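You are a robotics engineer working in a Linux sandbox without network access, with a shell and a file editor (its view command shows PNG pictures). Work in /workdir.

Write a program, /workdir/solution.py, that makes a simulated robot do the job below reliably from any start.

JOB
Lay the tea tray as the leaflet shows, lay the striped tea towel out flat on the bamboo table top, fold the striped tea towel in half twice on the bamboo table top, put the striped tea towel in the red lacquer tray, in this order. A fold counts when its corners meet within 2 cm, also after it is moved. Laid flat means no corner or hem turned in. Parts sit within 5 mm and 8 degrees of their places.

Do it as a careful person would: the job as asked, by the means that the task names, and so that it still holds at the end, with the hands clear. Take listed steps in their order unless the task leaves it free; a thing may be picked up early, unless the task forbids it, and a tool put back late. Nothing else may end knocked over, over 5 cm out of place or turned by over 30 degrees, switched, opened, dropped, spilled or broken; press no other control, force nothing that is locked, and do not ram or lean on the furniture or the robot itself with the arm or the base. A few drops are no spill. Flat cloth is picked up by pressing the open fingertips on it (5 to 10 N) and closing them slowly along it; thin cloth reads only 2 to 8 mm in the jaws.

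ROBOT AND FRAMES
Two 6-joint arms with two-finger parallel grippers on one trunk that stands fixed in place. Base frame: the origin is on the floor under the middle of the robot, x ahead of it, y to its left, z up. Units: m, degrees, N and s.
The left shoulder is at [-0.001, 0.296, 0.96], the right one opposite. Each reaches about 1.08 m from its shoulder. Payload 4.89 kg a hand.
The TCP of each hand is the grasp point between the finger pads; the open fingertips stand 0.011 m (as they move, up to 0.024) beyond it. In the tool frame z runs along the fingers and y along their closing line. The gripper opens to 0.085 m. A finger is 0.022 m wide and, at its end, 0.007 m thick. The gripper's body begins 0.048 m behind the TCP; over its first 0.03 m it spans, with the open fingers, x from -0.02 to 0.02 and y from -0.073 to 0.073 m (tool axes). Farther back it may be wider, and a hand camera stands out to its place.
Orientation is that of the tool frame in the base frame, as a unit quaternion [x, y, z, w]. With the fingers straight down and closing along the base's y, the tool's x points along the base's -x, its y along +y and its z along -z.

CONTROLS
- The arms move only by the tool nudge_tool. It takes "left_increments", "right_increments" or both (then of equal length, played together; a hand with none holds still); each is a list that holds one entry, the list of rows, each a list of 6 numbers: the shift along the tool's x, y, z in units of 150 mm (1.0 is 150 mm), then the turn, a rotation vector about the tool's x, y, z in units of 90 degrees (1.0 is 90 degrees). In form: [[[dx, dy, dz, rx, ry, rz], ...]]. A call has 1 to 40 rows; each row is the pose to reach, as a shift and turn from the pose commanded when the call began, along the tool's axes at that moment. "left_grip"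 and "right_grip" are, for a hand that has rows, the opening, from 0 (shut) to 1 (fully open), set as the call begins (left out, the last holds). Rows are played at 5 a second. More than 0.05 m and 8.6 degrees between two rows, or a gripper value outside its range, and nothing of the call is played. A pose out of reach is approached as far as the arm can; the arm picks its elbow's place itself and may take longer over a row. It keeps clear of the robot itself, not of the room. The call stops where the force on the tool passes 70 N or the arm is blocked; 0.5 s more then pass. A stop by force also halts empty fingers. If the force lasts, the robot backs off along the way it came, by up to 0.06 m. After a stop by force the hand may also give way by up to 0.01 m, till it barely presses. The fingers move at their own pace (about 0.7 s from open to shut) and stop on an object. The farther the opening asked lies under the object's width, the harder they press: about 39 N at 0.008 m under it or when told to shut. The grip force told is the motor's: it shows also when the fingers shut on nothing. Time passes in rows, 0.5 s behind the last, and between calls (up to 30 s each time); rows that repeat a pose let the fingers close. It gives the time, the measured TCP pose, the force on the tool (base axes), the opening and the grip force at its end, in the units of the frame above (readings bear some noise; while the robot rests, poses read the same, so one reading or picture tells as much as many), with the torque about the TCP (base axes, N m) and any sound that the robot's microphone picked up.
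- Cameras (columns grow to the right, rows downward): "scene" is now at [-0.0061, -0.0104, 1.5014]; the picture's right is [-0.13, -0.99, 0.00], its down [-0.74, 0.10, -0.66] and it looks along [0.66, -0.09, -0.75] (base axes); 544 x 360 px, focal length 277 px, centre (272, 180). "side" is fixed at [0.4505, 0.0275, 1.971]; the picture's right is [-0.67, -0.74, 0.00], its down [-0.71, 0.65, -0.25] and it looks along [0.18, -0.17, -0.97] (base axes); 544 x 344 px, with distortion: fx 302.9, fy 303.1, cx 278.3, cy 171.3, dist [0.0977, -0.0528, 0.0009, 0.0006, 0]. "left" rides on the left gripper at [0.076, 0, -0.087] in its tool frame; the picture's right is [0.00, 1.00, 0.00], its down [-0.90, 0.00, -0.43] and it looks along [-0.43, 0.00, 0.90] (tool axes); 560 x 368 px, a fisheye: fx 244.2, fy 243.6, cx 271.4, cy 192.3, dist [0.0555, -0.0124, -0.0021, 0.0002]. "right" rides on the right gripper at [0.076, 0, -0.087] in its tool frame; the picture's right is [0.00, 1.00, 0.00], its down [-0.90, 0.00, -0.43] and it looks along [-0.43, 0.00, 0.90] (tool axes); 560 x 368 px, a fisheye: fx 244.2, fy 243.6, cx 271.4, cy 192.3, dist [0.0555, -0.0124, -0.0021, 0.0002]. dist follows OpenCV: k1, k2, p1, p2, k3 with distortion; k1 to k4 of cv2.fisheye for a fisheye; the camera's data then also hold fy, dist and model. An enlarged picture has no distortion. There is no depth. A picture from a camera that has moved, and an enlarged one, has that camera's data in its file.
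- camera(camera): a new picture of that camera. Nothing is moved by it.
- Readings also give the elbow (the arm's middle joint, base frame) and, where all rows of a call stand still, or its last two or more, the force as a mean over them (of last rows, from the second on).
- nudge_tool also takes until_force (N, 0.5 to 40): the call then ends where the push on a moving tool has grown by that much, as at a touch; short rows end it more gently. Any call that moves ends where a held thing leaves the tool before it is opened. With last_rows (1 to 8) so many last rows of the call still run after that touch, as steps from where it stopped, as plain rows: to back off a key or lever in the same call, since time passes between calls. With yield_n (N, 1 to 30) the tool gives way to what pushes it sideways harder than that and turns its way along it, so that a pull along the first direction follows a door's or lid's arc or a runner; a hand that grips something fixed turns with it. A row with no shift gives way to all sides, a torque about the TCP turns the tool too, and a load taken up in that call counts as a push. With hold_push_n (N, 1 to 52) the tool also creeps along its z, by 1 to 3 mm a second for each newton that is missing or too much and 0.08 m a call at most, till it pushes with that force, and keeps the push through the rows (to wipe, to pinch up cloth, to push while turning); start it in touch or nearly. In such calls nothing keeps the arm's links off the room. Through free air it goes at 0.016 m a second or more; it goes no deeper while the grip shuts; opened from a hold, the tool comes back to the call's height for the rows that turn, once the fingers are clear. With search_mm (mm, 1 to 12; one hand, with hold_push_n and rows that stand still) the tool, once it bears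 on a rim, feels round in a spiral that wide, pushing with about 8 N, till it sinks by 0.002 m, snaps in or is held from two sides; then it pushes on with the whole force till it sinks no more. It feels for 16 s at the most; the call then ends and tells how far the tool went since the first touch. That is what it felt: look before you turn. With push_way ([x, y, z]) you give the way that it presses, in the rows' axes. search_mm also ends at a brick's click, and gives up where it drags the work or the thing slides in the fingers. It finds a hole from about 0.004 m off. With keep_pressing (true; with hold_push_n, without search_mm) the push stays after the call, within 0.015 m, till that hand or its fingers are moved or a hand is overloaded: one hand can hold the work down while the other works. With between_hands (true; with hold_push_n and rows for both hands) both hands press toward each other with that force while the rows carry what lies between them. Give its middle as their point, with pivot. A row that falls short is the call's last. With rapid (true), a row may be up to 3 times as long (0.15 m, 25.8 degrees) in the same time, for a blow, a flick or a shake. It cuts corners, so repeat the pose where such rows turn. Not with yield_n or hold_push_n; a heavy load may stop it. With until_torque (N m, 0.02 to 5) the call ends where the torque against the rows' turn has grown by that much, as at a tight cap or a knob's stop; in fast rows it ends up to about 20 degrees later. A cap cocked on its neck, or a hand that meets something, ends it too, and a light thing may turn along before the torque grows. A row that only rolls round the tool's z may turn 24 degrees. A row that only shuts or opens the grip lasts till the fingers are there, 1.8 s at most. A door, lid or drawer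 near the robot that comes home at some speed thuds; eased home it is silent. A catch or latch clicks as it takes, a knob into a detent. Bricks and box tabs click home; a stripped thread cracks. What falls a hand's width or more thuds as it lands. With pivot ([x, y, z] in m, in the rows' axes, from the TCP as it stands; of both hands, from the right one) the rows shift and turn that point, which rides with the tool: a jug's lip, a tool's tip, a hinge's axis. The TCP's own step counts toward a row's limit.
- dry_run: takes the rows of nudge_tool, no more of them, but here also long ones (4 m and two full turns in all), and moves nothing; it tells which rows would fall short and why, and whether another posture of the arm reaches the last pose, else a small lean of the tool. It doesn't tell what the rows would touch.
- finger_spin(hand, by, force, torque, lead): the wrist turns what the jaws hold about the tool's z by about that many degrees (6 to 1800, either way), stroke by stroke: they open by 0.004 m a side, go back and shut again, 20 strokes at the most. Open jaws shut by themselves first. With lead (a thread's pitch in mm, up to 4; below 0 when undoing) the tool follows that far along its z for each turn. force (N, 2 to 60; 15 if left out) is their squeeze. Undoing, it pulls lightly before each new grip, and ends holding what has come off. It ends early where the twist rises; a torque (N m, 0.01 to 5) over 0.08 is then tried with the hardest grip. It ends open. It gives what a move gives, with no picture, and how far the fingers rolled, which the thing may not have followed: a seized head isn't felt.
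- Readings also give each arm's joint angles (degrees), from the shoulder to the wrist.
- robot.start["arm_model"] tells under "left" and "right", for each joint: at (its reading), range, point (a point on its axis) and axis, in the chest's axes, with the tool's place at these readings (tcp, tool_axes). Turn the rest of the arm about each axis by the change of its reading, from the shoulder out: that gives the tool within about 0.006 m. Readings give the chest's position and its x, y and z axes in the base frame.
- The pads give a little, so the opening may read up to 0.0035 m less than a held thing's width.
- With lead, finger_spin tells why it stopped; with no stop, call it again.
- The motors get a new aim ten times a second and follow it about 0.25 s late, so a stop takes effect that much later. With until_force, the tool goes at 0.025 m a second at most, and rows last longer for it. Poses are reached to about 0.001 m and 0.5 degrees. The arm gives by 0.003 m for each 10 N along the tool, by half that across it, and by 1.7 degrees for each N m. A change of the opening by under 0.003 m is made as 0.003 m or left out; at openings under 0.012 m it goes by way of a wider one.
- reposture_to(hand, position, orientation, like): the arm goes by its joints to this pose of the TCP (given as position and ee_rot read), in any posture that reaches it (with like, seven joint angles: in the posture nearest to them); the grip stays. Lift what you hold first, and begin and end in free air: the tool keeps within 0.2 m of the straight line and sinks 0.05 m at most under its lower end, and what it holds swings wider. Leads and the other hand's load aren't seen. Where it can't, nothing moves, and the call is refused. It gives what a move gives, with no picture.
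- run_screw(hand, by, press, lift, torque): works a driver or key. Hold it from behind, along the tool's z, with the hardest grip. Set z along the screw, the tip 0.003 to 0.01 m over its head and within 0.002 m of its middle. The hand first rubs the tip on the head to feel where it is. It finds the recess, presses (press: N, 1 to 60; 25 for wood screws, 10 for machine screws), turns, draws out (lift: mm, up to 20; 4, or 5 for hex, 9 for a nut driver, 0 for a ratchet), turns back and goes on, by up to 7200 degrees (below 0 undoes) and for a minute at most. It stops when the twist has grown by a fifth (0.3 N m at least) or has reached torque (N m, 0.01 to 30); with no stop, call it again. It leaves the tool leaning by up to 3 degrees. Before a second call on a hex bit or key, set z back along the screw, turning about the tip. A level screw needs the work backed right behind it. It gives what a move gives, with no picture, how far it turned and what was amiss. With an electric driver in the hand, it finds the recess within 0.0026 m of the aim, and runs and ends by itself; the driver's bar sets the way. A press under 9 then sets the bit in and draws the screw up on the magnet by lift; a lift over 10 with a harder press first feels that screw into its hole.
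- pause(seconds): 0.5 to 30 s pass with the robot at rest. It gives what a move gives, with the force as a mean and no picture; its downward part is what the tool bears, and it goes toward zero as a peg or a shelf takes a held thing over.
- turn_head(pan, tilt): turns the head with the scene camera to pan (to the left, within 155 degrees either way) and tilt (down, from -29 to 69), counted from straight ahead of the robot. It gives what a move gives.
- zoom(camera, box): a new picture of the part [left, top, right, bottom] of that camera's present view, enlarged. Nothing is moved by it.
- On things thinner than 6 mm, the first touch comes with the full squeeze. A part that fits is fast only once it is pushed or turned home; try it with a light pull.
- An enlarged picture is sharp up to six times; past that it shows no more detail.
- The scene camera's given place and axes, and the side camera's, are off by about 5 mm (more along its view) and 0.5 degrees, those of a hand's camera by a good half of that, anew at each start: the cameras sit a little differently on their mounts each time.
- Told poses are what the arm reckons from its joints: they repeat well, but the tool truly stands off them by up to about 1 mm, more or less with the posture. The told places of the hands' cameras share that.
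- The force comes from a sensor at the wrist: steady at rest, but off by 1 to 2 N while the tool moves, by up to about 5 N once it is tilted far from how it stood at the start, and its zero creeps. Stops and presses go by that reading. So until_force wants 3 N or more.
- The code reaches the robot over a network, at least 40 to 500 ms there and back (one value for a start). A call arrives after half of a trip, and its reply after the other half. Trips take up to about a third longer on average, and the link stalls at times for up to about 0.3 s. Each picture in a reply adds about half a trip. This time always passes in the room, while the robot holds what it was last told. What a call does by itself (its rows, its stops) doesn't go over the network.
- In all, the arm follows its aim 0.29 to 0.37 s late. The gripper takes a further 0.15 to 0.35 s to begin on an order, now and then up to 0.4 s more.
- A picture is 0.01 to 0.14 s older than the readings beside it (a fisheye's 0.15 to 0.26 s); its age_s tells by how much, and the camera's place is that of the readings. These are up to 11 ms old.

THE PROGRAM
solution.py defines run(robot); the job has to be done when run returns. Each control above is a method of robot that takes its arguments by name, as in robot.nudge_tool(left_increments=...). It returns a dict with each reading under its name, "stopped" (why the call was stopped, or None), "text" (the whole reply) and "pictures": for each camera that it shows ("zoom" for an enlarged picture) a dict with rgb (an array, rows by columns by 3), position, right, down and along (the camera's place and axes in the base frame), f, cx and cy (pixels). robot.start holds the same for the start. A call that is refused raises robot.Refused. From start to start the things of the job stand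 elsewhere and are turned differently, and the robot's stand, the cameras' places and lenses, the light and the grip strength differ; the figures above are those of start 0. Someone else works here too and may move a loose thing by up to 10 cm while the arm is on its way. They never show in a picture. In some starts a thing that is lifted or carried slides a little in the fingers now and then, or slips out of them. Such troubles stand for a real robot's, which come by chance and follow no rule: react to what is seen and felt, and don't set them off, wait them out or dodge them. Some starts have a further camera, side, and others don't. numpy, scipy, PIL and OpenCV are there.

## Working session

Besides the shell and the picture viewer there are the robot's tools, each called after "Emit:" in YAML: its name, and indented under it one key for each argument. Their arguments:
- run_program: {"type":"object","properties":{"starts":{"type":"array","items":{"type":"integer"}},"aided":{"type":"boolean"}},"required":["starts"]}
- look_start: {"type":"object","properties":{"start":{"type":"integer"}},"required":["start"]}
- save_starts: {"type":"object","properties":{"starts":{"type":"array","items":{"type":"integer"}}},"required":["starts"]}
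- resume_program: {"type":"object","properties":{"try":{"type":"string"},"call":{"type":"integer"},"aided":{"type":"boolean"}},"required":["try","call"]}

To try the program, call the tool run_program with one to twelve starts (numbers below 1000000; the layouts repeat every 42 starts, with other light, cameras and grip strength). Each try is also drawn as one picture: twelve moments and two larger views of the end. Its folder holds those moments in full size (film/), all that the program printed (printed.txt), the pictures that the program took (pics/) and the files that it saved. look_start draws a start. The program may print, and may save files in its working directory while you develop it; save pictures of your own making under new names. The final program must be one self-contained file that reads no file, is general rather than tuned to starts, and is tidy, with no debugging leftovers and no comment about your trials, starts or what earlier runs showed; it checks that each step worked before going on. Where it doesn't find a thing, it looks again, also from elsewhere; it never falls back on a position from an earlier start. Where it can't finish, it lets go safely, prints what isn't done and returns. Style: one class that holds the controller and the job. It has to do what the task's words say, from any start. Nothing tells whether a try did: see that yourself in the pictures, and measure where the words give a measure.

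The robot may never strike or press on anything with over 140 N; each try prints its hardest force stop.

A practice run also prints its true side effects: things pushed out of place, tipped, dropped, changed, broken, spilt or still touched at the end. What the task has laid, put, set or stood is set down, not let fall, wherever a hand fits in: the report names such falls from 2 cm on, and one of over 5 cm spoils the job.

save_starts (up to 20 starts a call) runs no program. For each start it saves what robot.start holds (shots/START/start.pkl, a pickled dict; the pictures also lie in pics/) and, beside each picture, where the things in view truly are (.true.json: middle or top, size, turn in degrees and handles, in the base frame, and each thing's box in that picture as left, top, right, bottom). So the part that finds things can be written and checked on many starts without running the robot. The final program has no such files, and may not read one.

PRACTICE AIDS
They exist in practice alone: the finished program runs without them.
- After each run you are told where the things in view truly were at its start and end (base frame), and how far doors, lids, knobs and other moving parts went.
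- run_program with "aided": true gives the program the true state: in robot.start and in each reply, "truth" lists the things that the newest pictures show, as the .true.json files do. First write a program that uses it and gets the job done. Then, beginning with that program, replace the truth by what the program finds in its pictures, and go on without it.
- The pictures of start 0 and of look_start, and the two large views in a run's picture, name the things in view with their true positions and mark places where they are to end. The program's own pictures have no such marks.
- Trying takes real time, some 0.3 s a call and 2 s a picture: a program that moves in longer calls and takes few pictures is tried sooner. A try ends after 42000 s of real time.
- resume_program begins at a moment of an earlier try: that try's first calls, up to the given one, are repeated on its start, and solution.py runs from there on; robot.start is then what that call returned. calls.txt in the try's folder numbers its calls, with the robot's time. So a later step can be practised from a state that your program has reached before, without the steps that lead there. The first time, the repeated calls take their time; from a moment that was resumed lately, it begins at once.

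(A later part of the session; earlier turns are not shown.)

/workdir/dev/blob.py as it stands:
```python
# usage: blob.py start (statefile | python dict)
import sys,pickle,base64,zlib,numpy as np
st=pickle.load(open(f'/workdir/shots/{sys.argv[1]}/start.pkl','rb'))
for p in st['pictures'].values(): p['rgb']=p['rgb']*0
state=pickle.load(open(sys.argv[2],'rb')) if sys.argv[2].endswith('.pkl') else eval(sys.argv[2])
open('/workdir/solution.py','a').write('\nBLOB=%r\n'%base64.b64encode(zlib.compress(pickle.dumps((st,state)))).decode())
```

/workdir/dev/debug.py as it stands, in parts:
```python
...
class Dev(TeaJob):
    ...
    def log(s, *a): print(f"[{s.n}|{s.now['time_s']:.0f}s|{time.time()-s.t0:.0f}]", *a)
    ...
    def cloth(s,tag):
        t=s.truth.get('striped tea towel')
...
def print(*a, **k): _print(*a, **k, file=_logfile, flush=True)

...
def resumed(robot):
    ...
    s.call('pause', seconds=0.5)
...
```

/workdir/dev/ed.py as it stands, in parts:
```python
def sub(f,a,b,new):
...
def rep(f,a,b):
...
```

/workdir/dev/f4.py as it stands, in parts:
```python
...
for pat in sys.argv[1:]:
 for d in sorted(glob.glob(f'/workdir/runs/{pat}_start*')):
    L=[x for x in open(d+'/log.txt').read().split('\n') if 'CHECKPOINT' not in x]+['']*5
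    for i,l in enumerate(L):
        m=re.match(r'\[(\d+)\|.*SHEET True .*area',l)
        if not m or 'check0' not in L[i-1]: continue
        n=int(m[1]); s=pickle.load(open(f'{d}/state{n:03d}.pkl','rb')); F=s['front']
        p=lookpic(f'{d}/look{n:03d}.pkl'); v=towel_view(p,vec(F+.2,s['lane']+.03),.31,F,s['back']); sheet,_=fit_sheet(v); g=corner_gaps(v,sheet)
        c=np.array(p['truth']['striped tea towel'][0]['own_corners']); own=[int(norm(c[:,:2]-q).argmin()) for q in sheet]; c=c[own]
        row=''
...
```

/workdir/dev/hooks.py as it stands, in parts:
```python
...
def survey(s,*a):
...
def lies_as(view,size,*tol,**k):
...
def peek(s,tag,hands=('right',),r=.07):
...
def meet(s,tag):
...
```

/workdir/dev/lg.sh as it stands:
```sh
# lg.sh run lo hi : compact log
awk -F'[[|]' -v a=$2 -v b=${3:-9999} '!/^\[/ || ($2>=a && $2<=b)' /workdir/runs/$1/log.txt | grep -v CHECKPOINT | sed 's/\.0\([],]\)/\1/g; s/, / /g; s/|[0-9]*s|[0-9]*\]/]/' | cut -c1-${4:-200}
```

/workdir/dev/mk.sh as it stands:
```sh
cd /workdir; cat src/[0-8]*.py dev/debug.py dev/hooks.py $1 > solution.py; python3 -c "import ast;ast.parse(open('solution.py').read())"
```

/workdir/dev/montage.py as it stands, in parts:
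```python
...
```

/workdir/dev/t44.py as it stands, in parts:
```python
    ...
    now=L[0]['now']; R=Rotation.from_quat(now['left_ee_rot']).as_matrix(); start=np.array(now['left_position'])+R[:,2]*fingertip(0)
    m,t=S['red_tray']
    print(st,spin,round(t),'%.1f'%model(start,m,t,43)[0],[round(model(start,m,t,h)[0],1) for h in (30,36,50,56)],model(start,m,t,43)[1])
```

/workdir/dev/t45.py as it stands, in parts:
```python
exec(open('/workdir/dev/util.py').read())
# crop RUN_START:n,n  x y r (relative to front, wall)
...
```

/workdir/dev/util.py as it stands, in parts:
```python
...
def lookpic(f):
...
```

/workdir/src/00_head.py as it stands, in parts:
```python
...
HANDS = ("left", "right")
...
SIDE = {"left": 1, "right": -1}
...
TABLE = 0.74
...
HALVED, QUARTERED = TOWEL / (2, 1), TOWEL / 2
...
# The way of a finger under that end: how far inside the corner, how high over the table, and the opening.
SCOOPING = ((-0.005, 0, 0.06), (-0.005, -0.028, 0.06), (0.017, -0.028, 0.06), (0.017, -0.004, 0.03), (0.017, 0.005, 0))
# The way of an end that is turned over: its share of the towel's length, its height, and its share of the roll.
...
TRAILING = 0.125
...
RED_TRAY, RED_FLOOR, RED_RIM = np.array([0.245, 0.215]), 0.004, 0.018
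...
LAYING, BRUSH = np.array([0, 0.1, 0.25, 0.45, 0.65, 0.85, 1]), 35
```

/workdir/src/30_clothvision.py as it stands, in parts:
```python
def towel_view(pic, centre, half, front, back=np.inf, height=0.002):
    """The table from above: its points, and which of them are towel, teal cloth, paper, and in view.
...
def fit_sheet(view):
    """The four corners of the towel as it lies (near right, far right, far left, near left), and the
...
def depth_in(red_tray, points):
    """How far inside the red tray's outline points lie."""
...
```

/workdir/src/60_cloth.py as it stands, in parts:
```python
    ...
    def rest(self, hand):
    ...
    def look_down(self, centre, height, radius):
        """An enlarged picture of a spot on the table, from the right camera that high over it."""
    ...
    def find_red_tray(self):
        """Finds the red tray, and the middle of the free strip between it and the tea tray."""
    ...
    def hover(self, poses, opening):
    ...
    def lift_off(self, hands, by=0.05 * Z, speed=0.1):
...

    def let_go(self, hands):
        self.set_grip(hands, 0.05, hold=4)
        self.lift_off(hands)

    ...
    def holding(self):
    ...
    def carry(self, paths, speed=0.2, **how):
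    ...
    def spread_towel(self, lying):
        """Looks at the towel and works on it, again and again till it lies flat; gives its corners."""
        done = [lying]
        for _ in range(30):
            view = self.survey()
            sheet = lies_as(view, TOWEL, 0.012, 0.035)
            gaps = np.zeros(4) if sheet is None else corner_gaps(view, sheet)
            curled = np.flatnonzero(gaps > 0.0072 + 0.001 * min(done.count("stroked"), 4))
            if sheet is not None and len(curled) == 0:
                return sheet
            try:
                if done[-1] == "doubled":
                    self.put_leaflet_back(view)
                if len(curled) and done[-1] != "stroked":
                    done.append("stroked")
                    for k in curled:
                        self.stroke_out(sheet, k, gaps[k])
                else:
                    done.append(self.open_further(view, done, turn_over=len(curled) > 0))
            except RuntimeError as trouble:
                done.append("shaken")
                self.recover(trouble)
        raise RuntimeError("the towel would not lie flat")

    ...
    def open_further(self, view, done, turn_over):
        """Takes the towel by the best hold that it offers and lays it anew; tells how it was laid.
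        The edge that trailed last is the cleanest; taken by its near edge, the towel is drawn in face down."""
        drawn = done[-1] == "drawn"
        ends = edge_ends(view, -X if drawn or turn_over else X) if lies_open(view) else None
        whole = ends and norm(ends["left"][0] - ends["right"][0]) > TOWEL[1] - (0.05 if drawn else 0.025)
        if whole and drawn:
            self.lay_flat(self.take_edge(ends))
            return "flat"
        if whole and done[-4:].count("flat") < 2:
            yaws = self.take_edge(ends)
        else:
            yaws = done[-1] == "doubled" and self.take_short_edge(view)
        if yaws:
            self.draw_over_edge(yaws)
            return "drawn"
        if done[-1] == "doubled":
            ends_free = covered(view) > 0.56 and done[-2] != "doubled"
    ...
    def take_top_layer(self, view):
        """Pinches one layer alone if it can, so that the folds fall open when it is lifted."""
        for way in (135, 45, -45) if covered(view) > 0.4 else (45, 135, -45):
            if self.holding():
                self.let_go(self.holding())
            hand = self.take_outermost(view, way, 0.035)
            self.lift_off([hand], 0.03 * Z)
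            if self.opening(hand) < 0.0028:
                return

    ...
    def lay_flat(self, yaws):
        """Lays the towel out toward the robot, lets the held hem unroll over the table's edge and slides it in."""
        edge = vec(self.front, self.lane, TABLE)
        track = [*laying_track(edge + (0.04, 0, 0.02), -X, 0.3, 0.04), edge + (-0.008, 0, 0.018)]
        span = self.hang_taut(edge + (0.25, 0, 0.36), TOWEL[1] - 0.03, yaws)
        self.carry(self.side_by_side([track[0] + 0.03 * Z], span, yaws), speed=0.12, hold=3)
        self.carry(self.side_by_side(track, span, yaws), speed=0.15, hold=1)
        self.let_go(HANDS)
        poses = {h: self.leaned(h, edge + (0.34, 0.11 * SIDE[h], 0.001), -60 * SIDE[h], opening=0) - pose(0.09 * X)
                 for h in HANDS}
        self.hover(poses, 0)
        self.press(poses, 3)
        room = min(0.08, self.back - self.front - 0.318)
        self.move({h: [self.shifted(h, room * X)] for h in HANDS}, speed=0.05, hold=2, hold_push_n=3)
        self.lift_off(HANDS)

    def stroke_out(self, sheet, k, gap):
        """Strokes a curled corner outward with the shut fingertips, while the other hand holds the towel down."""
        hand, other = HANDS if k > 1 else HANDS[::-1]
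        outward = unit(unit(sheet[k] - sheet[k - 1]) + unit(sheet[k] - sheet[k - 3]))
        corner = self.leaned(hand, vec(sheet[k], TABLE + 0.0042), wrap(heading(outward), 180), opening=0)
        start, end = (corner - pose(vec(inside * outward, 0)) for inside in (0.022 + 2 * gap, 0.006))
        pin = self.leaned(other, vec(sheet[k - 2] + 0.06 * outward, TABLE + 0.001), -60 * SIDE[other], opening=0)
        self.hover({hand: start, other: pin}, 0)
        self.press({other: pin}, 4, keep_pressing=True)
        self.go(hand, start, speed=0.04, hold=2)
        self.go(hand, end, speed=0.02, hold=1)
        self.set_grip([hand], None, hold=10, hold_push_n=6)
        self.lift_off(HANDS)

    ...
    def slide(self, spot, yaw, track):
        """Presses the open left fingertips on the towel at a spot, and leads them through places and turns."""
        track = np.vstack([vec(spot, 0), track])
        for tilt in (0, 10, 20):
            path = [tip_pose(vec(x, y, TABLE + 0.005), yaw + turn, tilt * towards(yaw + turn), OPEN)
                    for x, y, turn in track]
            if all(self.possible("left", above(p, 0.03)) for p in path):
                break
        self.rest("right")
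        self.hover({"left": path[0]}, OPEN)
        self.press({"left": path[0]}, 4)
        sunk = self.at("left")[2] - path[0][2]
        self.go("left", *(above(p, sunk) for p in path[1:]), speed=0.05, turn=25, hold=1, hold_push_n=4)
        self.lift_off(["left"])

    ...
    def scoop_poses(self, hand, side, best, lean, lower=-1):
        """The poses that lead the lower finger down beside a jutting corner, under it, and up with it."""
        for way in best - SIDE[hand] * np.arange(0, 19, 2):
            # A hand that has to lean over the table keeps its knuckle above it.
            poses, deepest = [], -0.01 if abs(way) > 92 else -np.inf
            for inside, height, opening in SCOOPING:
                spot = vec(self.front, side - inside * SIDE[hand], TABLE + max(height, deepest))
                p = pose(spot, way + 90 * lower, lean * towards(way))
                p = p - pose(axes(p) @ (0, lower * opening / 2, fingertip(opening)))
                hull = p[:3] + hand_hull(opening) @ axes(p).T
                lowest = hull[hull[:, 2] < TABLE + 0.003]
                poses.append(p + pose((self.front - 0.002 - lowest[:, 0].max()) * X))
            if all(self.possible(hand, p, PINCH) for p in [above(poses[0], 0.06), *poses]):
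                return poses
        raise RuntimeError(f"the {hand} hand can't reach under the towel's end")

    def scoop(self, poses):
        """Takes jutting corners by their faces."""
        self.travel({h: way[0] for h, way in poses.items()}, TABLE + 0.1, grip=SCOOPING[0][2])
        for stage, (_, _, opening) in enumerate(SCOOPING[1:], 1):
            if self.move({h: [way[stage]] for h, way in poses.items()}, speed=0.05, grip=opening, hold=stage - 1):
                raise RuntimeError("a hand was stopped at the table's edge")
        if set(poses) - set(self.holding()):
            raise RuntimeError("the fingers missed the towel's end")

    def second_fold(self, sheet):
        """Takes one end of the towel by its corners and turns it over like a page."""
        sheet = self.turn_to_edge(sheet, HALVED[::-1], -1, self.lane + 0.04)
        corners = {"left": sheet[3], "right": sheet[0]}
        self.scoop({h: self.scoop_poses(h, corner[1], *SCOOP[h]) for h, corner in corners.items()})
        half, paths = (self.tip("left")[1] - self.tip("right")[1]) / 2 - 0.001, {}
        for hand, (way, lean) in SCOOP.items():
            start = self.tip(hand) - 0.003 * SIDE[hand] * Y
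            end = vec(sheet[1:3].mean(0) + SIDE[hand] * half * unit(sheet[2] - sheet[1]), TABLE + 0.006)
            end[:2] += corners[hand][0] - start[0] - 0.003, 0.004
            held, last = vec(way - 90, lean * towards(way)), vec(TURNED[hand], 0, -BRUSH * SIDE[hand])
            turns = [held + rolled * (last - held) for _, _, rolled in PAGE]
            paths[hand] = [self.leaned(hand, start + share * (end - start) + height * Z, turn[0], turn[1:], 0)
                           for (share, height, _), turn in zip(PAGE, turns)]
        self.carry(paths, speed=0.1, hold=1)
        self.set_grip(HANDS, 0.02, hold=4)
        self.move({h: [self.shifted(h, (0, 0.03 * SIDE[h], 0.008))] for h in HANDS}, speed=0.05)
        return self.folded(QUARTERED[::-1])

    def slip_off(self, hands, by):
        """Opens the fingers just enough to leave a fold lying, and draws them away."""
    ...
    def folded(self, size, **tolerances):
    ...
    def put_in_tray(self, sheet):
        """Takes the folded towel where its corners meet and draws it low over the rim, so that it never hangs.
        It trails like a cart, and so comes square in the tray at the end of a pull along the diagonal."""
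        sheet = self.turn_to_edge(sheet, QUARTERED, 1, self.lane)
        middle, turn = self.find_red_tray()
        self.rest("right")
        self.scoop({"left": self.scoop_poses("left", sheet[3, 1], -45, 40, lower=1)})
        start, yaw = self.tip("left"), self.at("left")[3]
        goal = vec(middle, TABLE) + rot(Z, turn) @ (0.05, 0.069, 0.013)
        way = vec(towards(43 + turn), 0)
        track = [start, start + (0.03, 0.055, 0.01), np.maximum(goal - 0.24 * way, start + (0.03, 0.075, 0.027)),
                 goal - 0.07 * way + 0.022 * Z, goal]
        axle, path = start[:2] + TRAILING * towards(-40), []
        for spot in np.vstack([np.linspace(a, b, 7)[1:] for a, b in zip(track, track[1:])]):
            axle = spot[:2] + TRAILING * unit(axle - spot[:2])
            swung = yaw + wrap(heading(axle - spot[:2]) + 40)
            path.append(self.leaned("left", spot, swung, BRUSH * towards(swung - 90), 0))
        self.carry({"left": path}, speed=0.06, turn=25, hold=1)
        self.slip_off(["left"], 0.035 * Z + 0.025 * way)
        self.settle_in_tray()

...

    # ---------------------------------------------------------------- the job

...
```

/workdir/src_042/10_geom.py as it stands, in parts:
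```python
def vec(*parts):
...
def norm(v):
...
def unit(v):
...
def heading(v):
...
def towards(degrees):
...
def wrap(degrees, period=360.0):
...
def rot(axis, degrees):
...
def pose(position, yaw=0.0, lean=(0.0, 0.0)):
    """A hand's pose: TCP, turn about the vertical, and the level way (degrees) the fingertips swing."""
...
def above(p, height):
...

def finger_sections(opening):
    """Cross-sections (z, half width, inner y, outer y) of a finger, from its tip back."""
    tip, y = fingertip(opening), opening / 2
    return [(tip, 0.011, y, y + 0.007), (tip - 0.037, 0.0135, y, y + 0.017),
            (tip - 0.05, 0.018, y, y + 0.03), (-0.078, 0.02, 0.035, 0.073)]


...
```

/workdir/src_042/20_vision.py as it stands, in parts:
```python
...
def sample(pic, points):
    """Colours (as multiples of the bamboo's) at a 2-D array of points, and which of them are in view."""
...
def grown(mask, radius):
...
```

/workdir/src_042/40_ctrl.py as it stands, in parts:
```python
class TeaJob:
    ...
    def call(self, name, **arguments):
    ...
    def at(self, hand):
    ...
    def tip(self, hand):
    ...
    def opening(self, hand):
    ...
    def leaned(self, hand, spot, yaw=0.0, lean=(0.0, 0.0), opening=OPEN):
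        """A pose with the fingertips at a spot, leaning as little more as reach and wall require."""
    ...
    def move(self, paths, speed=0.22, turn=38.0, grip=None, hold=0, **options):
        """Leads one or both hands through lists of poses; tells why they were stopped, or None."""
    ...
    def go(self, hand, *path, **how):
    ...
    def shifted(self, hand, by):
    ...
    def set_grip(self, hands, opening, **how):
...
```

View /workdir/view/m.jpg

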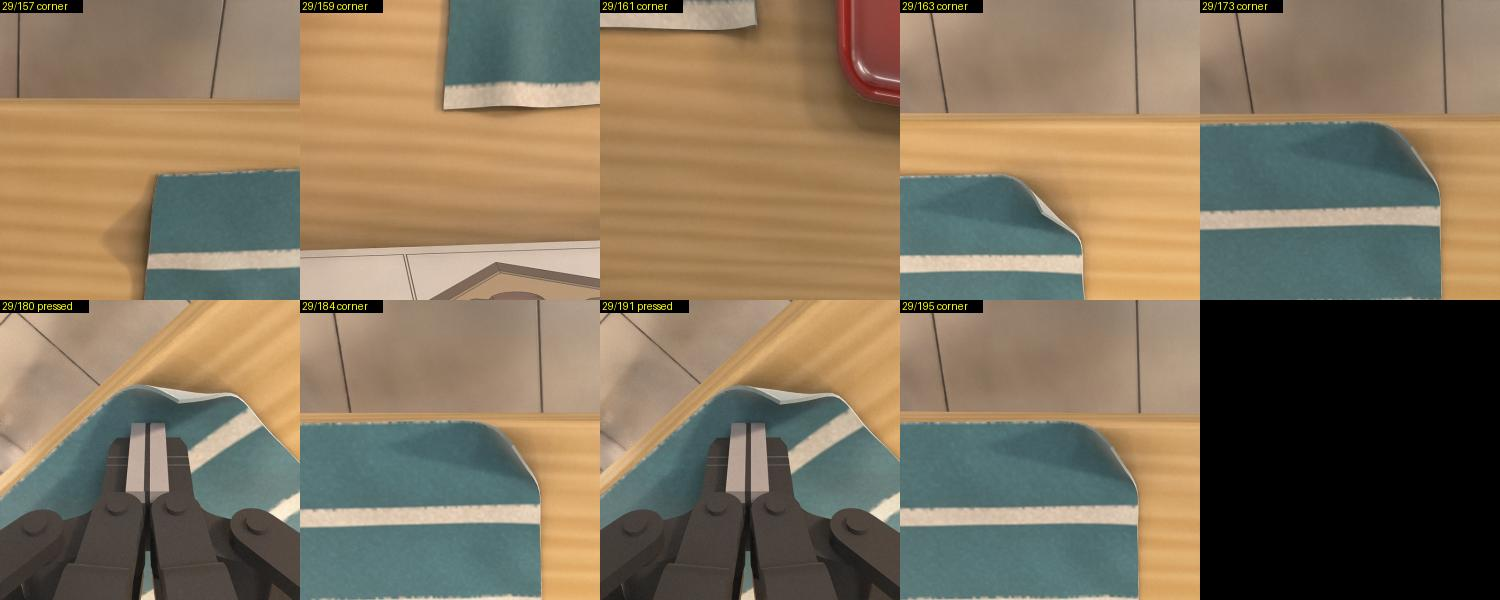

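```bash
cd /workdir && for s in 1 5 21 26 29; do grep -E "check0|stroke_out" runs/044_start$s/log.txt | sed -E 's/\|[0-9]+s\|[0-9]+\]/]/; s/,//g; s/stroke_out.*/stroke/' | grep -B1 -A1 stroke | cut -c1-100; echo ==; done; ls runs/045_start29/ runs/045_start29/film; cat runs/045_start29/calls.txt | tail -45 | head -24
```

```text
[149] TOWEL check0 [[25 619 1] [367 594 1] [376 319 4] [24 325 6]] 0.98 0.747 [0.0 0.0852]
[156] stroke
[159] TOWEL check0 [[25 619 1] [367 594 1] [376 319 4] [24 325 6]] 0.98 0.747 [0.0 0.0852]
--
[196] TOWEL check0 [[382 627 1] [37 609 9] [27 327 1] [384 332 1]] 1.0 0.749 [0.0 0.0852]
[203] stroke
[206] TOWEL check0 [[382 627 1] [27 619 9] [27 327 1] [384 332 1]] 1.0 0.749 [0.0 0.0852]
==
[167] TOWEL check0 [[343 614 8] [6 560 9] [29 277 1] [378 323 1]] 0.99 0.75 [0.0 0.0852]
[174] stroke
[177] TOWEL check0 [[343 614 8] [-4 568 9] [29 277 1] [378 323 1]] 0.99 0.75 [0.0 0.0852]
--
[432] TOWEL check0 [[24 275 8] [364 314 7] [350 600 1] [-4 568 1]] 0.99 0.752 [0.0 0.0852]
[439] stroke
[442] TOWEL check0 [[40 280 9] [361 308 4] [344 588 1] [-4 569 1]] 0.92 0.752 [0.0 0.0852]
==
[219] TOWEL check0 [[368 310 1] [14 332 1] [37 622 5] [384 592 6]] 0.98 0.75 [0.0505 0.0853]
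[226] stroke
[229] TOWEL check0 [[368 310 1] [14 332 1] [37 622 5] [384 592 6]] 0.98 0.75 [0.0 0.0853]
==
[311] TOWEL check0 [[315 650 6] [-3 573 11] [20 297 4] [351 376 1]] 0.99 0.752 [0.0 0.0853]
[318] stroke
[325] stroke
[328] TOWEL check0 [[315 650 6] [-22 582 9] [20 297 4] [351 376 1]] 0.99 0.752 [0.0 0.0853]
--
[365] TOWEL check0 [[8 600 2] [348 602 1] [366 315 1] [26 321 8]] 0.99 0.755 [0.0 0.0853]
[372] stroke
[379] stroke
[382] TOWEL check0 [[45 616 2] [359 616 1] [381 348 1] [44 332 9]] 0.92 0.749 [0.0 0.0853]
--
[419] TOWEL check0 [[-1 584 3] [325 588 1] [374 313 1] [25 297 11]] 0.97 0.755 [0.0 0.0853]
[426] stroke
[429] TOWEL check0 [[29 598 2] [345 614 1] [384 340 1] [45 313 10]] 0.94 0.754 [0.0 0.0853]
==
[359] TOWEL check0 [[31 631 1] [381 604 10] [347 324 22] [13 342 6]] 0.98 0.762 [0.0 0.0848]
[366] stroke
[369] TOWEL check0 [[32 632 1] [381 604 10] [358 316 18] [13 342 6]] 0.99 0.758 [0.0 0.0853]
==
runs/045_start29/:
calls.txt
film
film.png
log.txt
look155.pkl
look157.pkl
look159.pkl
look161.pkl
look163.pkl
look173.pkl
look180.pkl
look184.pkl
look191.pkl
look195.pkl
pics
printed.txt
solution.py
state155.pkl

runs/045_start29/film:
00_0s.png
01_27s.png
02_47s.png
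03_79s.png
04_110s.png
05_130s.png
06_166s.png
07_209s.png
08_264s.png
09_337s.png
10_399s.png
11_501s.png
151 375.9 s nudge_tool
152 376.2 s zoom
153 377.6 s pause
154 378.9 s nudge_tool
155 379.2 s zoom
156 382.6 s nudge_tool
157 382.9 s zoom
158 386.6 s nudge_tool
159 386.9 s zoom
160 390.5 s nudge_tool
161 390.7 s zoom
162 394.7 s nudge_tool
163 395.0 s zoom
164 398.8 s nudge_tool
165 400.5 s nudge_tool
166 402.2 s nudge_tool
167 404.6 s nudge_tool
168 408.3 s nudge_tool
169 411.4 s nudge_tool
170 413.1 s nudge_tool
171 416.3 s nudge_tool
172 419.9 s nudge_tool
173 420.1 s zoom
174 424.0 s nudge_tool
```

View /workdir/runs/045_start29/film.png

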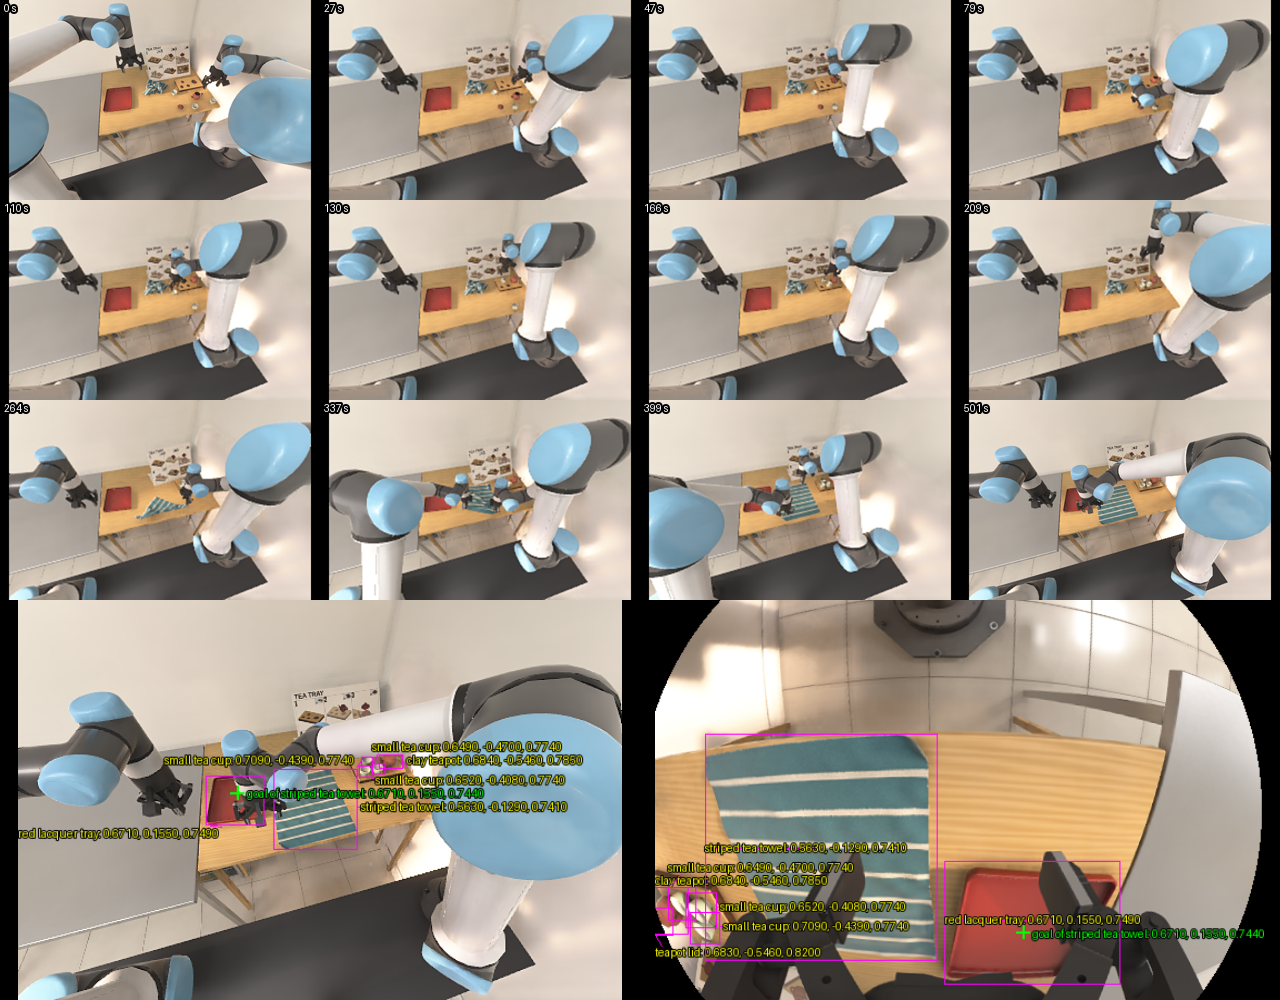

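```bash
cd /workdir && cat > dev/e21.py <<'EOF'
def run(robot):
    global S
    s=S=resumed(robot)
    try:
        k=3
        for force,secs in ((6,1),(6,25),(25,4)):
            sheet=fit_sheet(s.survey())[0]; s.cloth('before')
            out=unit(unit(sheet[k]-sheet[k-1])+unit(sheet[k]-sheet[k-3]))
            c=s.leaned('left',vec(sheet[k],TABLE+.0055),wrap(heading(out),180),opening=0)
            a,b=(c-pose(vec(i*out,0)) for i in (.04,.01))
            s.rest('right'); s.hover({'left':a},0); s.go('left',above(a,.006),speed=.04,hold=2); s.go('left',b,speed=.02,hold=1)
            s.set_grip(['left'],None,hold=5,hold_push_n=force,keep_pressing=True); s.call('pause',seconds=secs); peek(s,'pressed',['left'],.05)
            s.lift_off(['left']); peek(s,'lifted',['left'],.05)
        s.survey(); s.cloth('end')
    except Exception: print(traceback.format_exc())
EOF
sh dev/mk.sh dev/e21.py; python3 dev/blob.py 29 runs/044_start29/state152.pkl
```

```text
(no output)
```

Emit:
resume_program:
  try: "044_start29"
  call: 152
  aided: true

```text
start 29: the program ran to its end; ended at 480 s after 39 calls; force stops 0; side effects: none; picture: runs/046_start29/film.png
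truly, at the start (base frame, m): clay teapot middle [0.514, -0.483, 0.767], turned -85.0 degrees; teapot lid middle [0.456, -0.319, 0.754], turned -40.0 degrees; small tea cup middle [0.436, -0.59, 0.756], turned 88.0 degrees; small tea cup middle [0.421, -0.424, 0.756], turned 3.0 degrees; small tea cup middle [0.604, -0.316, 0.756], turned -97.0 degrees; striped tea towel middle [0.707, -0.174, 0.762], its own corners [[0.693, -0.051, 0.741], [0.672, -0.178, 0.741], [0.729, -0.284, 0.741], [0.824, -0.133, 0.761]], 26% lying open; bamboo table top top [0.734, -0.17, 0.74], turned -90.0 degrees; towel tray top [0.671, 0.155, 0.744], turned -96.0 degrees; tea tray middle [0.684, -0.485, 0.751], turned -90.0 degrees; red lacquer tray middle [0.671, 0.155, 0.749], turned -96.0 degrees
truly, at the end (base frame, m): clay teapot middle [0.684, -0.546, 0.785], turned -90.0 degrees; teapot lid middle [0.683, -0.546, 0.82], turned -40.0 degrees; small tea cup middle [0.652, -0.408, 0.774], turned 102.0 degrees; small tea cup middle [0.649, -0.47, 0.774], turned 3.0 degrees; small tea cup middle [0.709, -0.439, 0.774], turned -97.0 degrees; striped tea towel middle [0.56, -0.13, 0.741], its own corners [[0.736, 0.02, 0.748], [0.388, 0.011, 0.756], [0.384, -0.278, 0.741], [0.737, -0.275, 0.741]], 99% lying open; bamboo table top top [0.734, -0.17, 0.74], turned -90.0 degrees; towel tray top [0.671, 0.155, 0.744], turned -96.0 degrees; red lacquer tray middle [0.671, 0.155, 0.749], turned -96.0 degrees
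```

```bash
cd /workdir; sh dev/lg.sh 046_start29 0 999 150 | grep -v CHECK
```

```text
[155] TOWEL before [[375 646 7] [31 624 21] [27 342 1] [381 355 1]] 0.99 0.761 [0 0.0848]
[162] TOWEL pressed [[368 649 8] [12 642 7] [20 347 1] [372 355 1]] 0.99 0.748 [0 0.0848]
[162]    tips [[24 623 1] [50 191 259]] [[-0.9 1.4 6.5] [0.4 0.3 1.2]]
[164] TOWEL lifted [[360 655 8] [14 640 59] [10 354 1] [363 360 1]] 1.0 0.799 [0 0.0848]
[164]    tips [[24 624 49] [50 191 259]] [[0.1 0.1 -0.2] [0.3 0.5 0.9]]
[167] TOWEL before [[351 663 8] [6 652 19] [-1 365 1] [352 368 1]] 0.99 0.759 [0 0.0848]
[174] TOWEL pressed [[351 663 8] [-1 658 0] [-1 365 1] [352 368 1]] 0.99 0.748 [0 0.0848]
[174]    tips [[5 647 0] [50 190 260]] [[0.4 1.8 6.7] [0.4 1 0.9]]
[176] TOWEL lifted [[351 663 8] [3 654 16] [-1 365 1] [352 368 1]] 0.99 0.756 [0 0.0848]
[176]    tips [[5 648 48] [50 190 260]] [[-0.2 0 -0.6] [0.2 1.2 1.1]]
[179] TOWEL before [[351 663 8] [3 654 16] [-1 365 1] [352 368 1]] 0.99 0.756 [0 0.0848]
[186] TOWEL pressed [[351 663 8] [0 658 0] [-1 365 1] [352 368 1]] 0.99 0.748 [0 0.0848]
[186]    tips [[5 646 0] [50 190 260]] [[-2.5 1.6 25] [0.3 0.3 1.1]]
[187] SHORT left [0.3899 0.0035 0.815 -44.3052 0.4443 -0.4284] [0.3888 0.0045 0.8053 -44.3052 -0.0432 -0.1062] [] [ 37.  23. 118. 141.  90.  -7.]
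[188] TOWEL lifted [[351 663 8] [3 654 16] [-1 365 1] [352 368 1]] 0.99 0.756 [0 0.0848]
[188]    tips [[4 647 41] [50 190 260]] [[-0.9 0.8 -0.7] [0.4 0.3 1.1]]
[191] TOWEL end [[351 663 8] [3 654 16] [-1 365 1] [352 368 1]] 0.99 0.756 [0 0.0848]
```

```bash
cd /workdir; cat > dev/t47.py <<'EOF'
exec(open('/workdir/dev/util.py').read())
import re
rows=[]
for pat in sys.argv[1:]:
 for d in sorted(glob.glob(f'/workdir/runs/{pat}_start*')):
    L=[x for x in open(d+'/log.txt').read().split('\n') if 'CHECKPOINT' not in x]
    for i,l in enumerate(L):
        m=re.match(r'\[(\d+)\|.*SHEET True .*area',l)
        if not m or 'check0' in L[i-1]: continue
        n=int(m[1]); s=pickle.load(open(f'{d}/state{n:03d}.pkl','rb')); F=s['front']
        p=lookpic(f'{d}/look{n:03d}.pkl')
        v=towel_view(p,vec(F+.2,s['lane']+.03),.31,F) if p['tag']=='survey' else towel_view(p,s['red_tray'][0],.2,F,height=.008)
        r=fit_sheet(v)
        if r is None: continue
        C=np.array(p['truth']['striped tea towel'][0]['own_corners']); k=1 if 'check1' in L[i-1] else 5
        e3,e2=(1000*np.sort(norm((C[:,None]-C)[...,:j])[np.triu_indices(4,1)])[k] for j in (3,2))
        tone,_=sample(p,v['points'])
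        rows.append(dict(name=d.split('/')[-1].replace('start','')+':%d'%n,k=k,e3=e3,e2=e2,sheet=r[0],tone=tone.astype(np.float16),towel=v['towel'],teal=v['teal'],o=v['points'][0,0],C=C,F=F,tag=p['tag']))
pickle.dump(rows,open('/tmp/folded.pkl','wb')); print(len(rows))
EOF
python3 dev/t47.py 044 035
cat > dev/t48.py <<'EOF'
exec(open('/workdir/dev/util.py').read())
rows=pickle.load(open('/tmp/folded.pkl','rb')); out=[]
for r in rows:
    g=np.log(r['tone'][...,0].astype(np.float32)+.02); inside=grown(r['towel'],-8)
    gx,gy=np.gradient(cv2.GaussianBlur(g,(0,0),1.0))
    a=np.angle(((gx+1j*gy)**2)[inside].sum())/2
    z=(gx+1j*gy)*np.exp(-1j*a); m=np.maximum(np.abs(z.imag)-0.3*np.abs(z.real),0)*inside
    r['score']=int((m>.04).sum()); r['m']=m
for r in sorted(rows,key=lambda r:-r['score']):
    if r['score']>8 or r['e2']>19: print(r['name'],r['k'],round(r['e2']),r['score'],end=' | ')
EOF
python3 dev/t48.py
```

```text
189
044_22:423 5 16 995 | 044_22:432 5 14 904 | 035_13:254 5 24 777 | 035_13:492 5 22 743 | 035_13:237 5 7 454 | 044_22:414 5 11 319 | 035_13:475 5 12 285 | 044_24:205 5 5 213 | 044_29:208 5 12 188 | 044_30:203 1 43 162 | 044_30:212 1 43 156 | 044_24:411 5 4 146 | 044_29:443 5 13 129 | 044_30:194 1 45 128 | 035_3:218 5 14 113 | 035_0:282 5 17 105 | 044_29:185 1 20 100 | 044_29:217 5 12 99 | 035_5:408 1 11 76 | 035_3:460 5 9 66 | 044_5:260 5 8 65 | 044_24:214 5 7 57 | 035_5:417 1 11 57 | 044_29:176 1 20 52 | 044_22:207 5 14 51 | 035_0:265 5 11 44 | 044_29:167 1 20 40 | 044_29:434 5 13 38 | 044_20:228 5 14 37 | 044_22:225 5 13 37 | 044_22:216 5 13 34 | 044_14:345 5 24 30 | 044_29:452 5 13 28 | 044_14:336 5 23 27 | 044_24:164 1 3 22 | 035_3:207 5 14 20 | 044_20:192 5 10 19 | 044_24:370 1 2 19 | 035_21:403 1 7 18 | 035_3:449 5 8 18 | 044_20:201 5 10 17 | 044_29:384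 1 11 17 | 044_20:210 5 10 15 | 035_26:337 5 11 15 | 044_14:300 5 21 14 | 044_29:393 1 11 14 | 044_24:420 5 4 13 | 044_1:289 5 12 9 | 044_1:298 5 8 9 | 044_1:491 5 16 9 | 035_26:348 5 9 9 | 044_14:291 5 22 8 | 044_14:327 5 19 5 | 044_1:446 5 22 0 | 044_1:455 5 19 0 | 044_14:309 5 19 0 | 
```

```bash
cd /workdir && cp -r src src_044 && cat > dev/p_tmp.py <<'EOF'
from ed import *
C='60_cloth.py'
rep('00_head.py',"SCOOPING = ((-0.005, 0, 0.06), (-0.005, -0.028, 0.06), (0.017, -0.028, 0.06), (0.017, -0.004, 0.03), (0.017, 0.005, 0))",
"""SCOOPING = np.array([(-5, 0, 66), (-5, -33, 66), (23, -33, 66), (23, -6, 66),
                     (21, -4, 46), (20, -2, 28), (19, 1, 13), (19, 5, 0)]) / 1000""")
sub(C,"        for stage, (_, _, opening) in enumerate(SCOOPING[1:], 1):","        if set(poses) - set(self.holding()):\n            raise RuntimeError(\"the fingers missed",
'''        for stage, (_, _, opening) in enumerate(SCOOPING[1:], 1):
            # Cloth that settles between the closing fingers may stop a move once.
            if all(self.move({h: [way[stage]] for h, way in poses.items()}, 0.05, grip=opening, hold=1 if opening else 3)
                   for _ in range(2)):
                raise RuntimeError("a hand was stopped at the table's edge")
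''')
rep(C,'''        half, paths = (self.tip("left")[1] - self.tip("right")[1]) / 2 - 0.001, {}
''','''        pull = (self.now["right_force"][1] - self.now["left_force"][1]) / 2
        self.carry({h: [self.shifted(h, -SIDE[h] * np.clip(pull / 2000, 0, 0.008) * Y)] for h in HANDS}, 0.05, hold=1)
        half, paths = (self.tip("left")[1] - self.tip("right")[1]) / 2 - 0.001, {}
''')
# tray
sub(C,"        start, yaw = self.tip(\"left\"), self.at(\"left\")[3]","    # ---------------------------------------------------------------- the job",
'''        yaw, goal = self.at("left")[3], vec(middle, TABLE) + rot(Z, turn) @ (0.05, 0.066, 0.013)
        spots, swings = min((trailing_track(self.tip("left"), goal, turn + way) for way in range(38, 58, 2)),
                            key=lambda track: abs(track[1][-1] - turn + 87))
        path = [self.leaned("left", spot, yaw + swing, BRUSH * towards(yaw + swing - 90), 0)
                for spot, swing in zip(spots, swings)]
        self.carry({"left": path}, speed=0.06, turn=25, hold=1)
        self.slip_off(["left"], vec(0.025 * towards(turn + 45), 0.035))
        self.settle_in_tray()

    def settle_in_tray(self):
        """Sees that the towel lies folded within the tray, and slides it to the middle if it hangs over the rim."""
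        for _ in range(3):
            middle = self.red_tray[0]
            pic = self.look_down(middle - (0, 0.08), 0.45, 0.25)
            view = towel_view(pic, middle, 0.2, self.front, height=RED_FLOOR + 0.004)
            sheet = lies_as(view, QUARTERED[::-1], over=0.007)
            if sheet is None:
                break
            middle, turn = self.red_tray = find_red_tray(pic, middle) or self.find_red_tray()
            if depth_in(self.red_tray, sheet).min() > -0.003:
                return
            spin = turn + 90 - heading(sheet[2:].sum(0) - sheet[:2].sum(0))
            self.slide(sheet.mean(0), 0, [vec(middle + 0.008 * unit(middle - sheet.mean(0)), spin)])
        raise RuntimeError("the towel came to lie untidily in the tray")

''')
rep('10_geom.py',"def finger_sections(opening):",'''def trailing_track(start, goal, last):
    """Fingertip places that draw the folded towel by its near left corner over a rim, to arrive with a heading;
    and how far the towel has swung round at each of them."""
    way = vec(towards(last), 0)
    knots = [start, start + (0.03, 0.055, 0.01), np.maximum(goal - 0.24 * way, start + (0.03, 0.075, 0.027)),
             goal - 0.07 * way + 0.022 * Z, goal]
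    spots = np.vstack([np.linspace(a, b, 7)[1:] for a, b in zip(knots, knots[1:])])
    axle, swings = start[:2] + TRAILING * towards(-40), []
    for spot in spots[:, :2]:
        axle = spot + TRAILING * unit(axle - spot)
        swings.append(wrap(heading(axle - spot) + 40))
    return spots, swings


def finger_sections(opening):''')
# curls
rep(C,'''            curled = np.flatnonzero(gaps > 0.0072 + 0.001 * min(done.count("stroked"), 4))
''','''            curled = np.flatnonzero(gaps > (max(0.008, 0.0005 * len(done)) if done[-1] == "stroked" else 0.0052))
''')
rep(C,'done[-4:].count("flat") < 2','done[-5:].count("flat") < 2')
rep(C,"TABLE + 0.0042), wrap(heading(outward), 180), opening=0)","TABLE + 0.0045), wrap(heading(outward) + 90, 180), opening=0)")
rep(C,"""        self.set_grip([hand], None, hold=10, hold_push_n=6)
        self.lift_off(HANDS)""","""        self.set_grip([hand], None, hold=5, hold_push_n=4)
        self.ease_off(HANDS)""")
rep(C,"""speed=0.05, turn=25, hold=1, hold_push_n=4)
        self.lift_off(["left"])""","""speed=0.05, turn=25, hold=1, hold_push_n=4)
        self.ease_off(["left"])""")
rep(C,"""hold=2, hold_push_n=3)
        self.lift_off(HANDS)""","""hold=2, hold_push_n=3)
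        self.ease_off(HANDS)""")
rep(C,"    def let_go(self, hands):",'''    def ease_off(self, hands):
        """Lifts fingertips that have pressed on cloth, slowly, so that it doesn't cling to them."""
        self.lift_off(hands, 0.014 * Z, speed=0.007)
        self.lift_off(hands, 0.03 * Z)

    def let_go(self, hands):''')
rep(C,"            if self.opening(hand) < 0.0028:","            if hand in self.holding() and self.opening(hand) < 0.0028:")
EOF
cd dev && python3 p_tmp.py && timeout 500 python3 t32.py | tail -30; cd ..
```

```text
((0.335, -0.585, (0.15, 0.765), 0), None, set(), {('room', 'right', 'second_fold', 'scoop'): (0.004), ('room', 'left', 'second_fold', 'scoop'): (0.006), ('room', 'left', 'put_in_tray', 'scoop'): (0.012), ('room', 'left', 'put_in_tray', 'settle_in_tray'): (0.014)}, [[-60, -30, -17]])
((0.535, -0.69, (0.3, 0.76), -19), None, set(), {('room', 'right', 'second_fold', 'scoop'): (0.002), ('room', 'left', 'second_fold', 'scoop'): (0.006), ('room', 'left', 'put_in_tray', 'carry'): (0.0), ('room', 'left', 'put_in_tray', 'slip_off'): (0.0), ('room', 'left', 'put_in_tray', 'settle_in_tray'): (0.008)}, [[-61, -7, -25]])
((0.335, -0.69, (0.23, 0.76), -24), 'Traceback (most recent call last):\n  File "/workdir/dev/t32.py", line 14, in two\n    s.put_in_tray(s.second_fold(s.first_fold(c)))\n    ~~~~~~~~~~~~~^^^^^^^^^^^^^^^^^^^^^^^^^^^^^^^^\n  File "job", line 929, in put_in_tray\n  File "job", line 878, in scoop_poses\nRuntimeError: the left hand can\'t reach under the towel\'s end\n', set(), {('room', 'right', 'second_fold', 'scoop'): (0.004), ('room', 'left', 'second_fold', 'scoop'): (0.006)}, [[-90, -35, -0]])
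((0.535, -0.585, (0.15, 0.79), -5), None, set(), {('room', 'right', 'second_fold', 'scoop'): (0.002), ('room', 'left', 'second_fold', 'scoop'): (0.006), ('room', 'left', 'put_in_tray', 'settle_in_tray'): (0.014)}, [[-47, -26, -24]])
((0.38, -0.585, (0.31, 0.8), 18), None, set(), {('room', 'right', 'second_fold', 'scoop'): (0.002), ('room', 'left', 'second_fold', 'scoop'): (0.006), ('room', 'left', 'put_in_tray', 'scoop'): (0.015), ('room', 'left', 'put_in_tray', 'carry'): (0.0), ('room', 'left', 'put_in_tray', 'slip_off'): (0.0)}, [[-40, -22, -27]])
((0.38, -0.64, (0.14, 0.75), 2), None, set(), {('room', 'right', 'second_fold', 'scoop'): (0.002), ('room', 'left', 'second_fold', 'scoop'): (0.006), ('room', 'left', 'put_in_tray', 'scoop'): (0.012), ('room', 'left', 'put_in_tray', 'settle_in_tray'): (0.014)}, [[-58, -30, -18]])
((0.485, -0.64, (0.3, 0.76), -3), None, set(), {('room', 'right', 'second_fold', 'scoop'): (0.002), ('room', 'left', 'second_fold', 'scoop'): (0.006), ('room', 'left', 'put_in_tray', 'carry'): (0.0), ('room', 'left', 'put_in_tray', 'slip_off'): (0.0), ('room', 'left', 'put_in_tray', 'settle_in_tray'): (0.0)}, [[-46, -25, -25]])
((0.535, -0.635, (0.3, 0.8), 18), None, set(), {('room', 'right', 'second_fold', 'scoop'): (0.002), ('room', 'left', 'second_fold', 'scoop'): (0.006)}, [[-27, -16, -31]])
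```

```bash
cd /workdir && cat dev/t32.py; sed -i 's/for way in best - SIDE\[hand\] \* np.arange(0, 19, 2):/for way in best - SIDE[hand] * np.arange(0, 25, 2):/' src/60_cloth.py; cd dev; timeout 500 python3 t32.py | cut -c1-200 | head -3; cd ..; cat > dev/e22.py <<'EOF'
def run(robot):
    global S
    s=S=resumed(robot)
    def first(sheet,size,sense,side):
        del s.turn_to_edge
        sheet=s.folded(size,slack=.04,blunt=.04)
        sheet[[0,3]]=sheet[[1,2]]+np.array([[.296],[.297]])*unit(sheet[0]+sheet[3]-sheet[1]-sheet[2]); return sheet
    global checkpoint
    checkpoint=lambda *a:None
    s.turn_to_edge=first
    mv=s.move
    def move(paths,*a,**k):
        r=mv(paths,*a,**k)
        if a==(0.05,) and 'grip' in k: peek(s,'stage',['left'],.05)
        return r
    s.move=move
    try: s.put_in_tray(s.second_fold(None)); meet(s,'end')
    except Exception: print(traceback.format_exc())
EOF
grep -E "^\[268" runs/044_start14/log.txt | grep SHEET; sh dev/mk.sh dev/e22.py; python3 dev/blob.py 14 runs/044_start14/state277.pkl
```

```text
from fake import *
import fake as K
def two(a):
    s=fake(*a); F=s.front; c=rect(vec(F+.198,s.lane),TOWEL); out=None
    look=lambda:s.look_down(vec(F+.2,s.lane+.03),.47,.31); s.survey=look
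    nxt=iter([rect(vec(F+.12,s.lane),HALVED),rect(vec(F+.17,s.lane+.04),HALVED[::-1]),rect(vec(F+.128,s.lane+.04),HALVED[::-1]),rect(vec(F+.2,s.lane+.04),QUARTERED[::-1]),rect(vec(F+.17,s.lane),QUARTERED),rect(vec(F+.068,s.lane),QUARTERED)])
    s.folded=lambda *a,**k:(look(),next(nxt))[1]; look()
    last=iter([rect(s.red_tray[0]-(.03,.03),QUARTERED[::-1],a[3]),rect(s.red_tray[0],QUARTERED[::-1],a[3])])
    K.towel_view=lambda *a,**k:1; K.lies_as=lambda *a,**k:next(last)
    ends=[]; so=s.slip_off
    s.slip_off=lambda h,by:(ends.append(s.at('left')[3:].round().tolist()),so(h,by))
    try:
        for k in range(4): s.stroke_out(c,k,.012); look()
        s.put_in_tray(s.second_fold(s.first_fold(c)))
    except RuntimeError as e: out=traceback.format_exc()[-400:]
    return a,out,s.notes,s.gaps,ends[-1:]
if __name__=='__main__':
    import multiprocessing as mp
    for r in mp.Pool(2).imap(two,[(.335,-.585,(.15,.765),0),(.535,-.69,(.3,.76),-19),(.335,-.69,(.23,.76),-24),(.535,-.585,(.15,.79),-5),(.38,-.585,(.31,.8),18),(.38,-.64,(.14,.75),2),(.485,-.64,(.3,.76),-3),(.535,-.635,(.3,.8),18)]): print(str(r).replace('np.float64','').replace('.0,',',').replace('.0]',']'))
((0.335, -0.585, (0.15, 0.765), 0), None, set(), {('room', 'right', 'second_fold', 'scoop'): (0.004), ('room', 'left', 'second_fold', 'scoop'): (0.006), ('room', 'left', 'put_in_tray', 'scoop'): (0.01
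((0.535, -0.69, (0.3, 0.76), -19), None, set(), {('room', 'right', 'second_fold', 'scoop'): (0.002), ('room', 'left', 'second_fold', 'scoop'): (0.006), ('room', 'left', 'put_in_tray', 'carry'): (0.0),
((0.335, -0.69, (0.23, 0.76), -24), 'Traceback (most recent call last):\n  File "/workdir/dev/t32.py", line 14, in two\n    s.put_in_tray(s.second_fold(s.first_fold(c)))\n    ~~~~~~~~~~~~~^^^^^^^^^^^^
[268|646s|2698] SHEET True ([298.0, 176.0, 300.0, 177.0], 0.0021, [1.0, 1.0, 3.0, 4.0]) area 1.013
```

Emit:
resume_program:
  try: "044_start14"
  call: 277
  aided: true

```text
start 14: the program ran to its end; ended at 810 s after 77 calls; force stops 0; side effects: none; picture: runs/047_start14/film.png
truly, at the start (base frame, m): clay teapot middle [0.64, -0.559, 0.767], turned -88.0 degrees; teapot lid middle [0.525, -0.536, 0.754], turned -85.0 degrees; small tea cup middle [0.596, -0.406, 0.756], turned -86.0 degrees; small tea cup middle [0.602, -0.247, 0.756], turned 7.0 degrees; small tea cup middle [0.749, -0.318, 0.756], turned -84.0 degrees; striped tea towel middle [0.713, -0.175, 0.761], its own corners [[0.707, -0.059, 0.741], [0.666, -0.169, 0.742], [0.731, -0.289, 0.741], [0.844, -0.13, 0.759]], 26% lying open; bamboo table top top [0.834, -0.17, 0.74], turned -90.0 degrees; towel tray top [0.759, 0.112, 0.744], turned -93.0 degrees; red lacquer tray middle [0.759, 0.112, 0.749], turned -93.0 degrees; tea tray middle [0.784, -0.485, 0.751], turned -90.0 degrees
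truly, at the end (base frame, m): clay teapot middle [0.785, -0.546, 0.785], turned -90.0 degrees; teapot lid middle [0.784, -0.547, 0.82], turned -85.0 degrees; small tea cup middle [0.749, -0.467, 0.774], turned -86.0 degrees; small tea cup middle [0.751, -0.404, 0.774], turned 8.0 degrees; small tea cup middle [0.811, -0.439, 0.774], turned -85.0 degrees; striped tea towel middle [0.761, 0.108, 0.748], its own corners [[0.837, 0.192, 0.745], [0.827, 0.192, 0.759], [0.836, 0.182, 0.745], [0.833, 0.184, 0.746]], 26% lying open; bamboo table top top [0.834, -0.17, 0.74], turned -90.0 degrees; towel tray top [0.759, 0.112, 0.744], turned -93.0 degrees; red lacquer tray middle [0.759, 0.112, 0.749], turned -93.0 degrees
```

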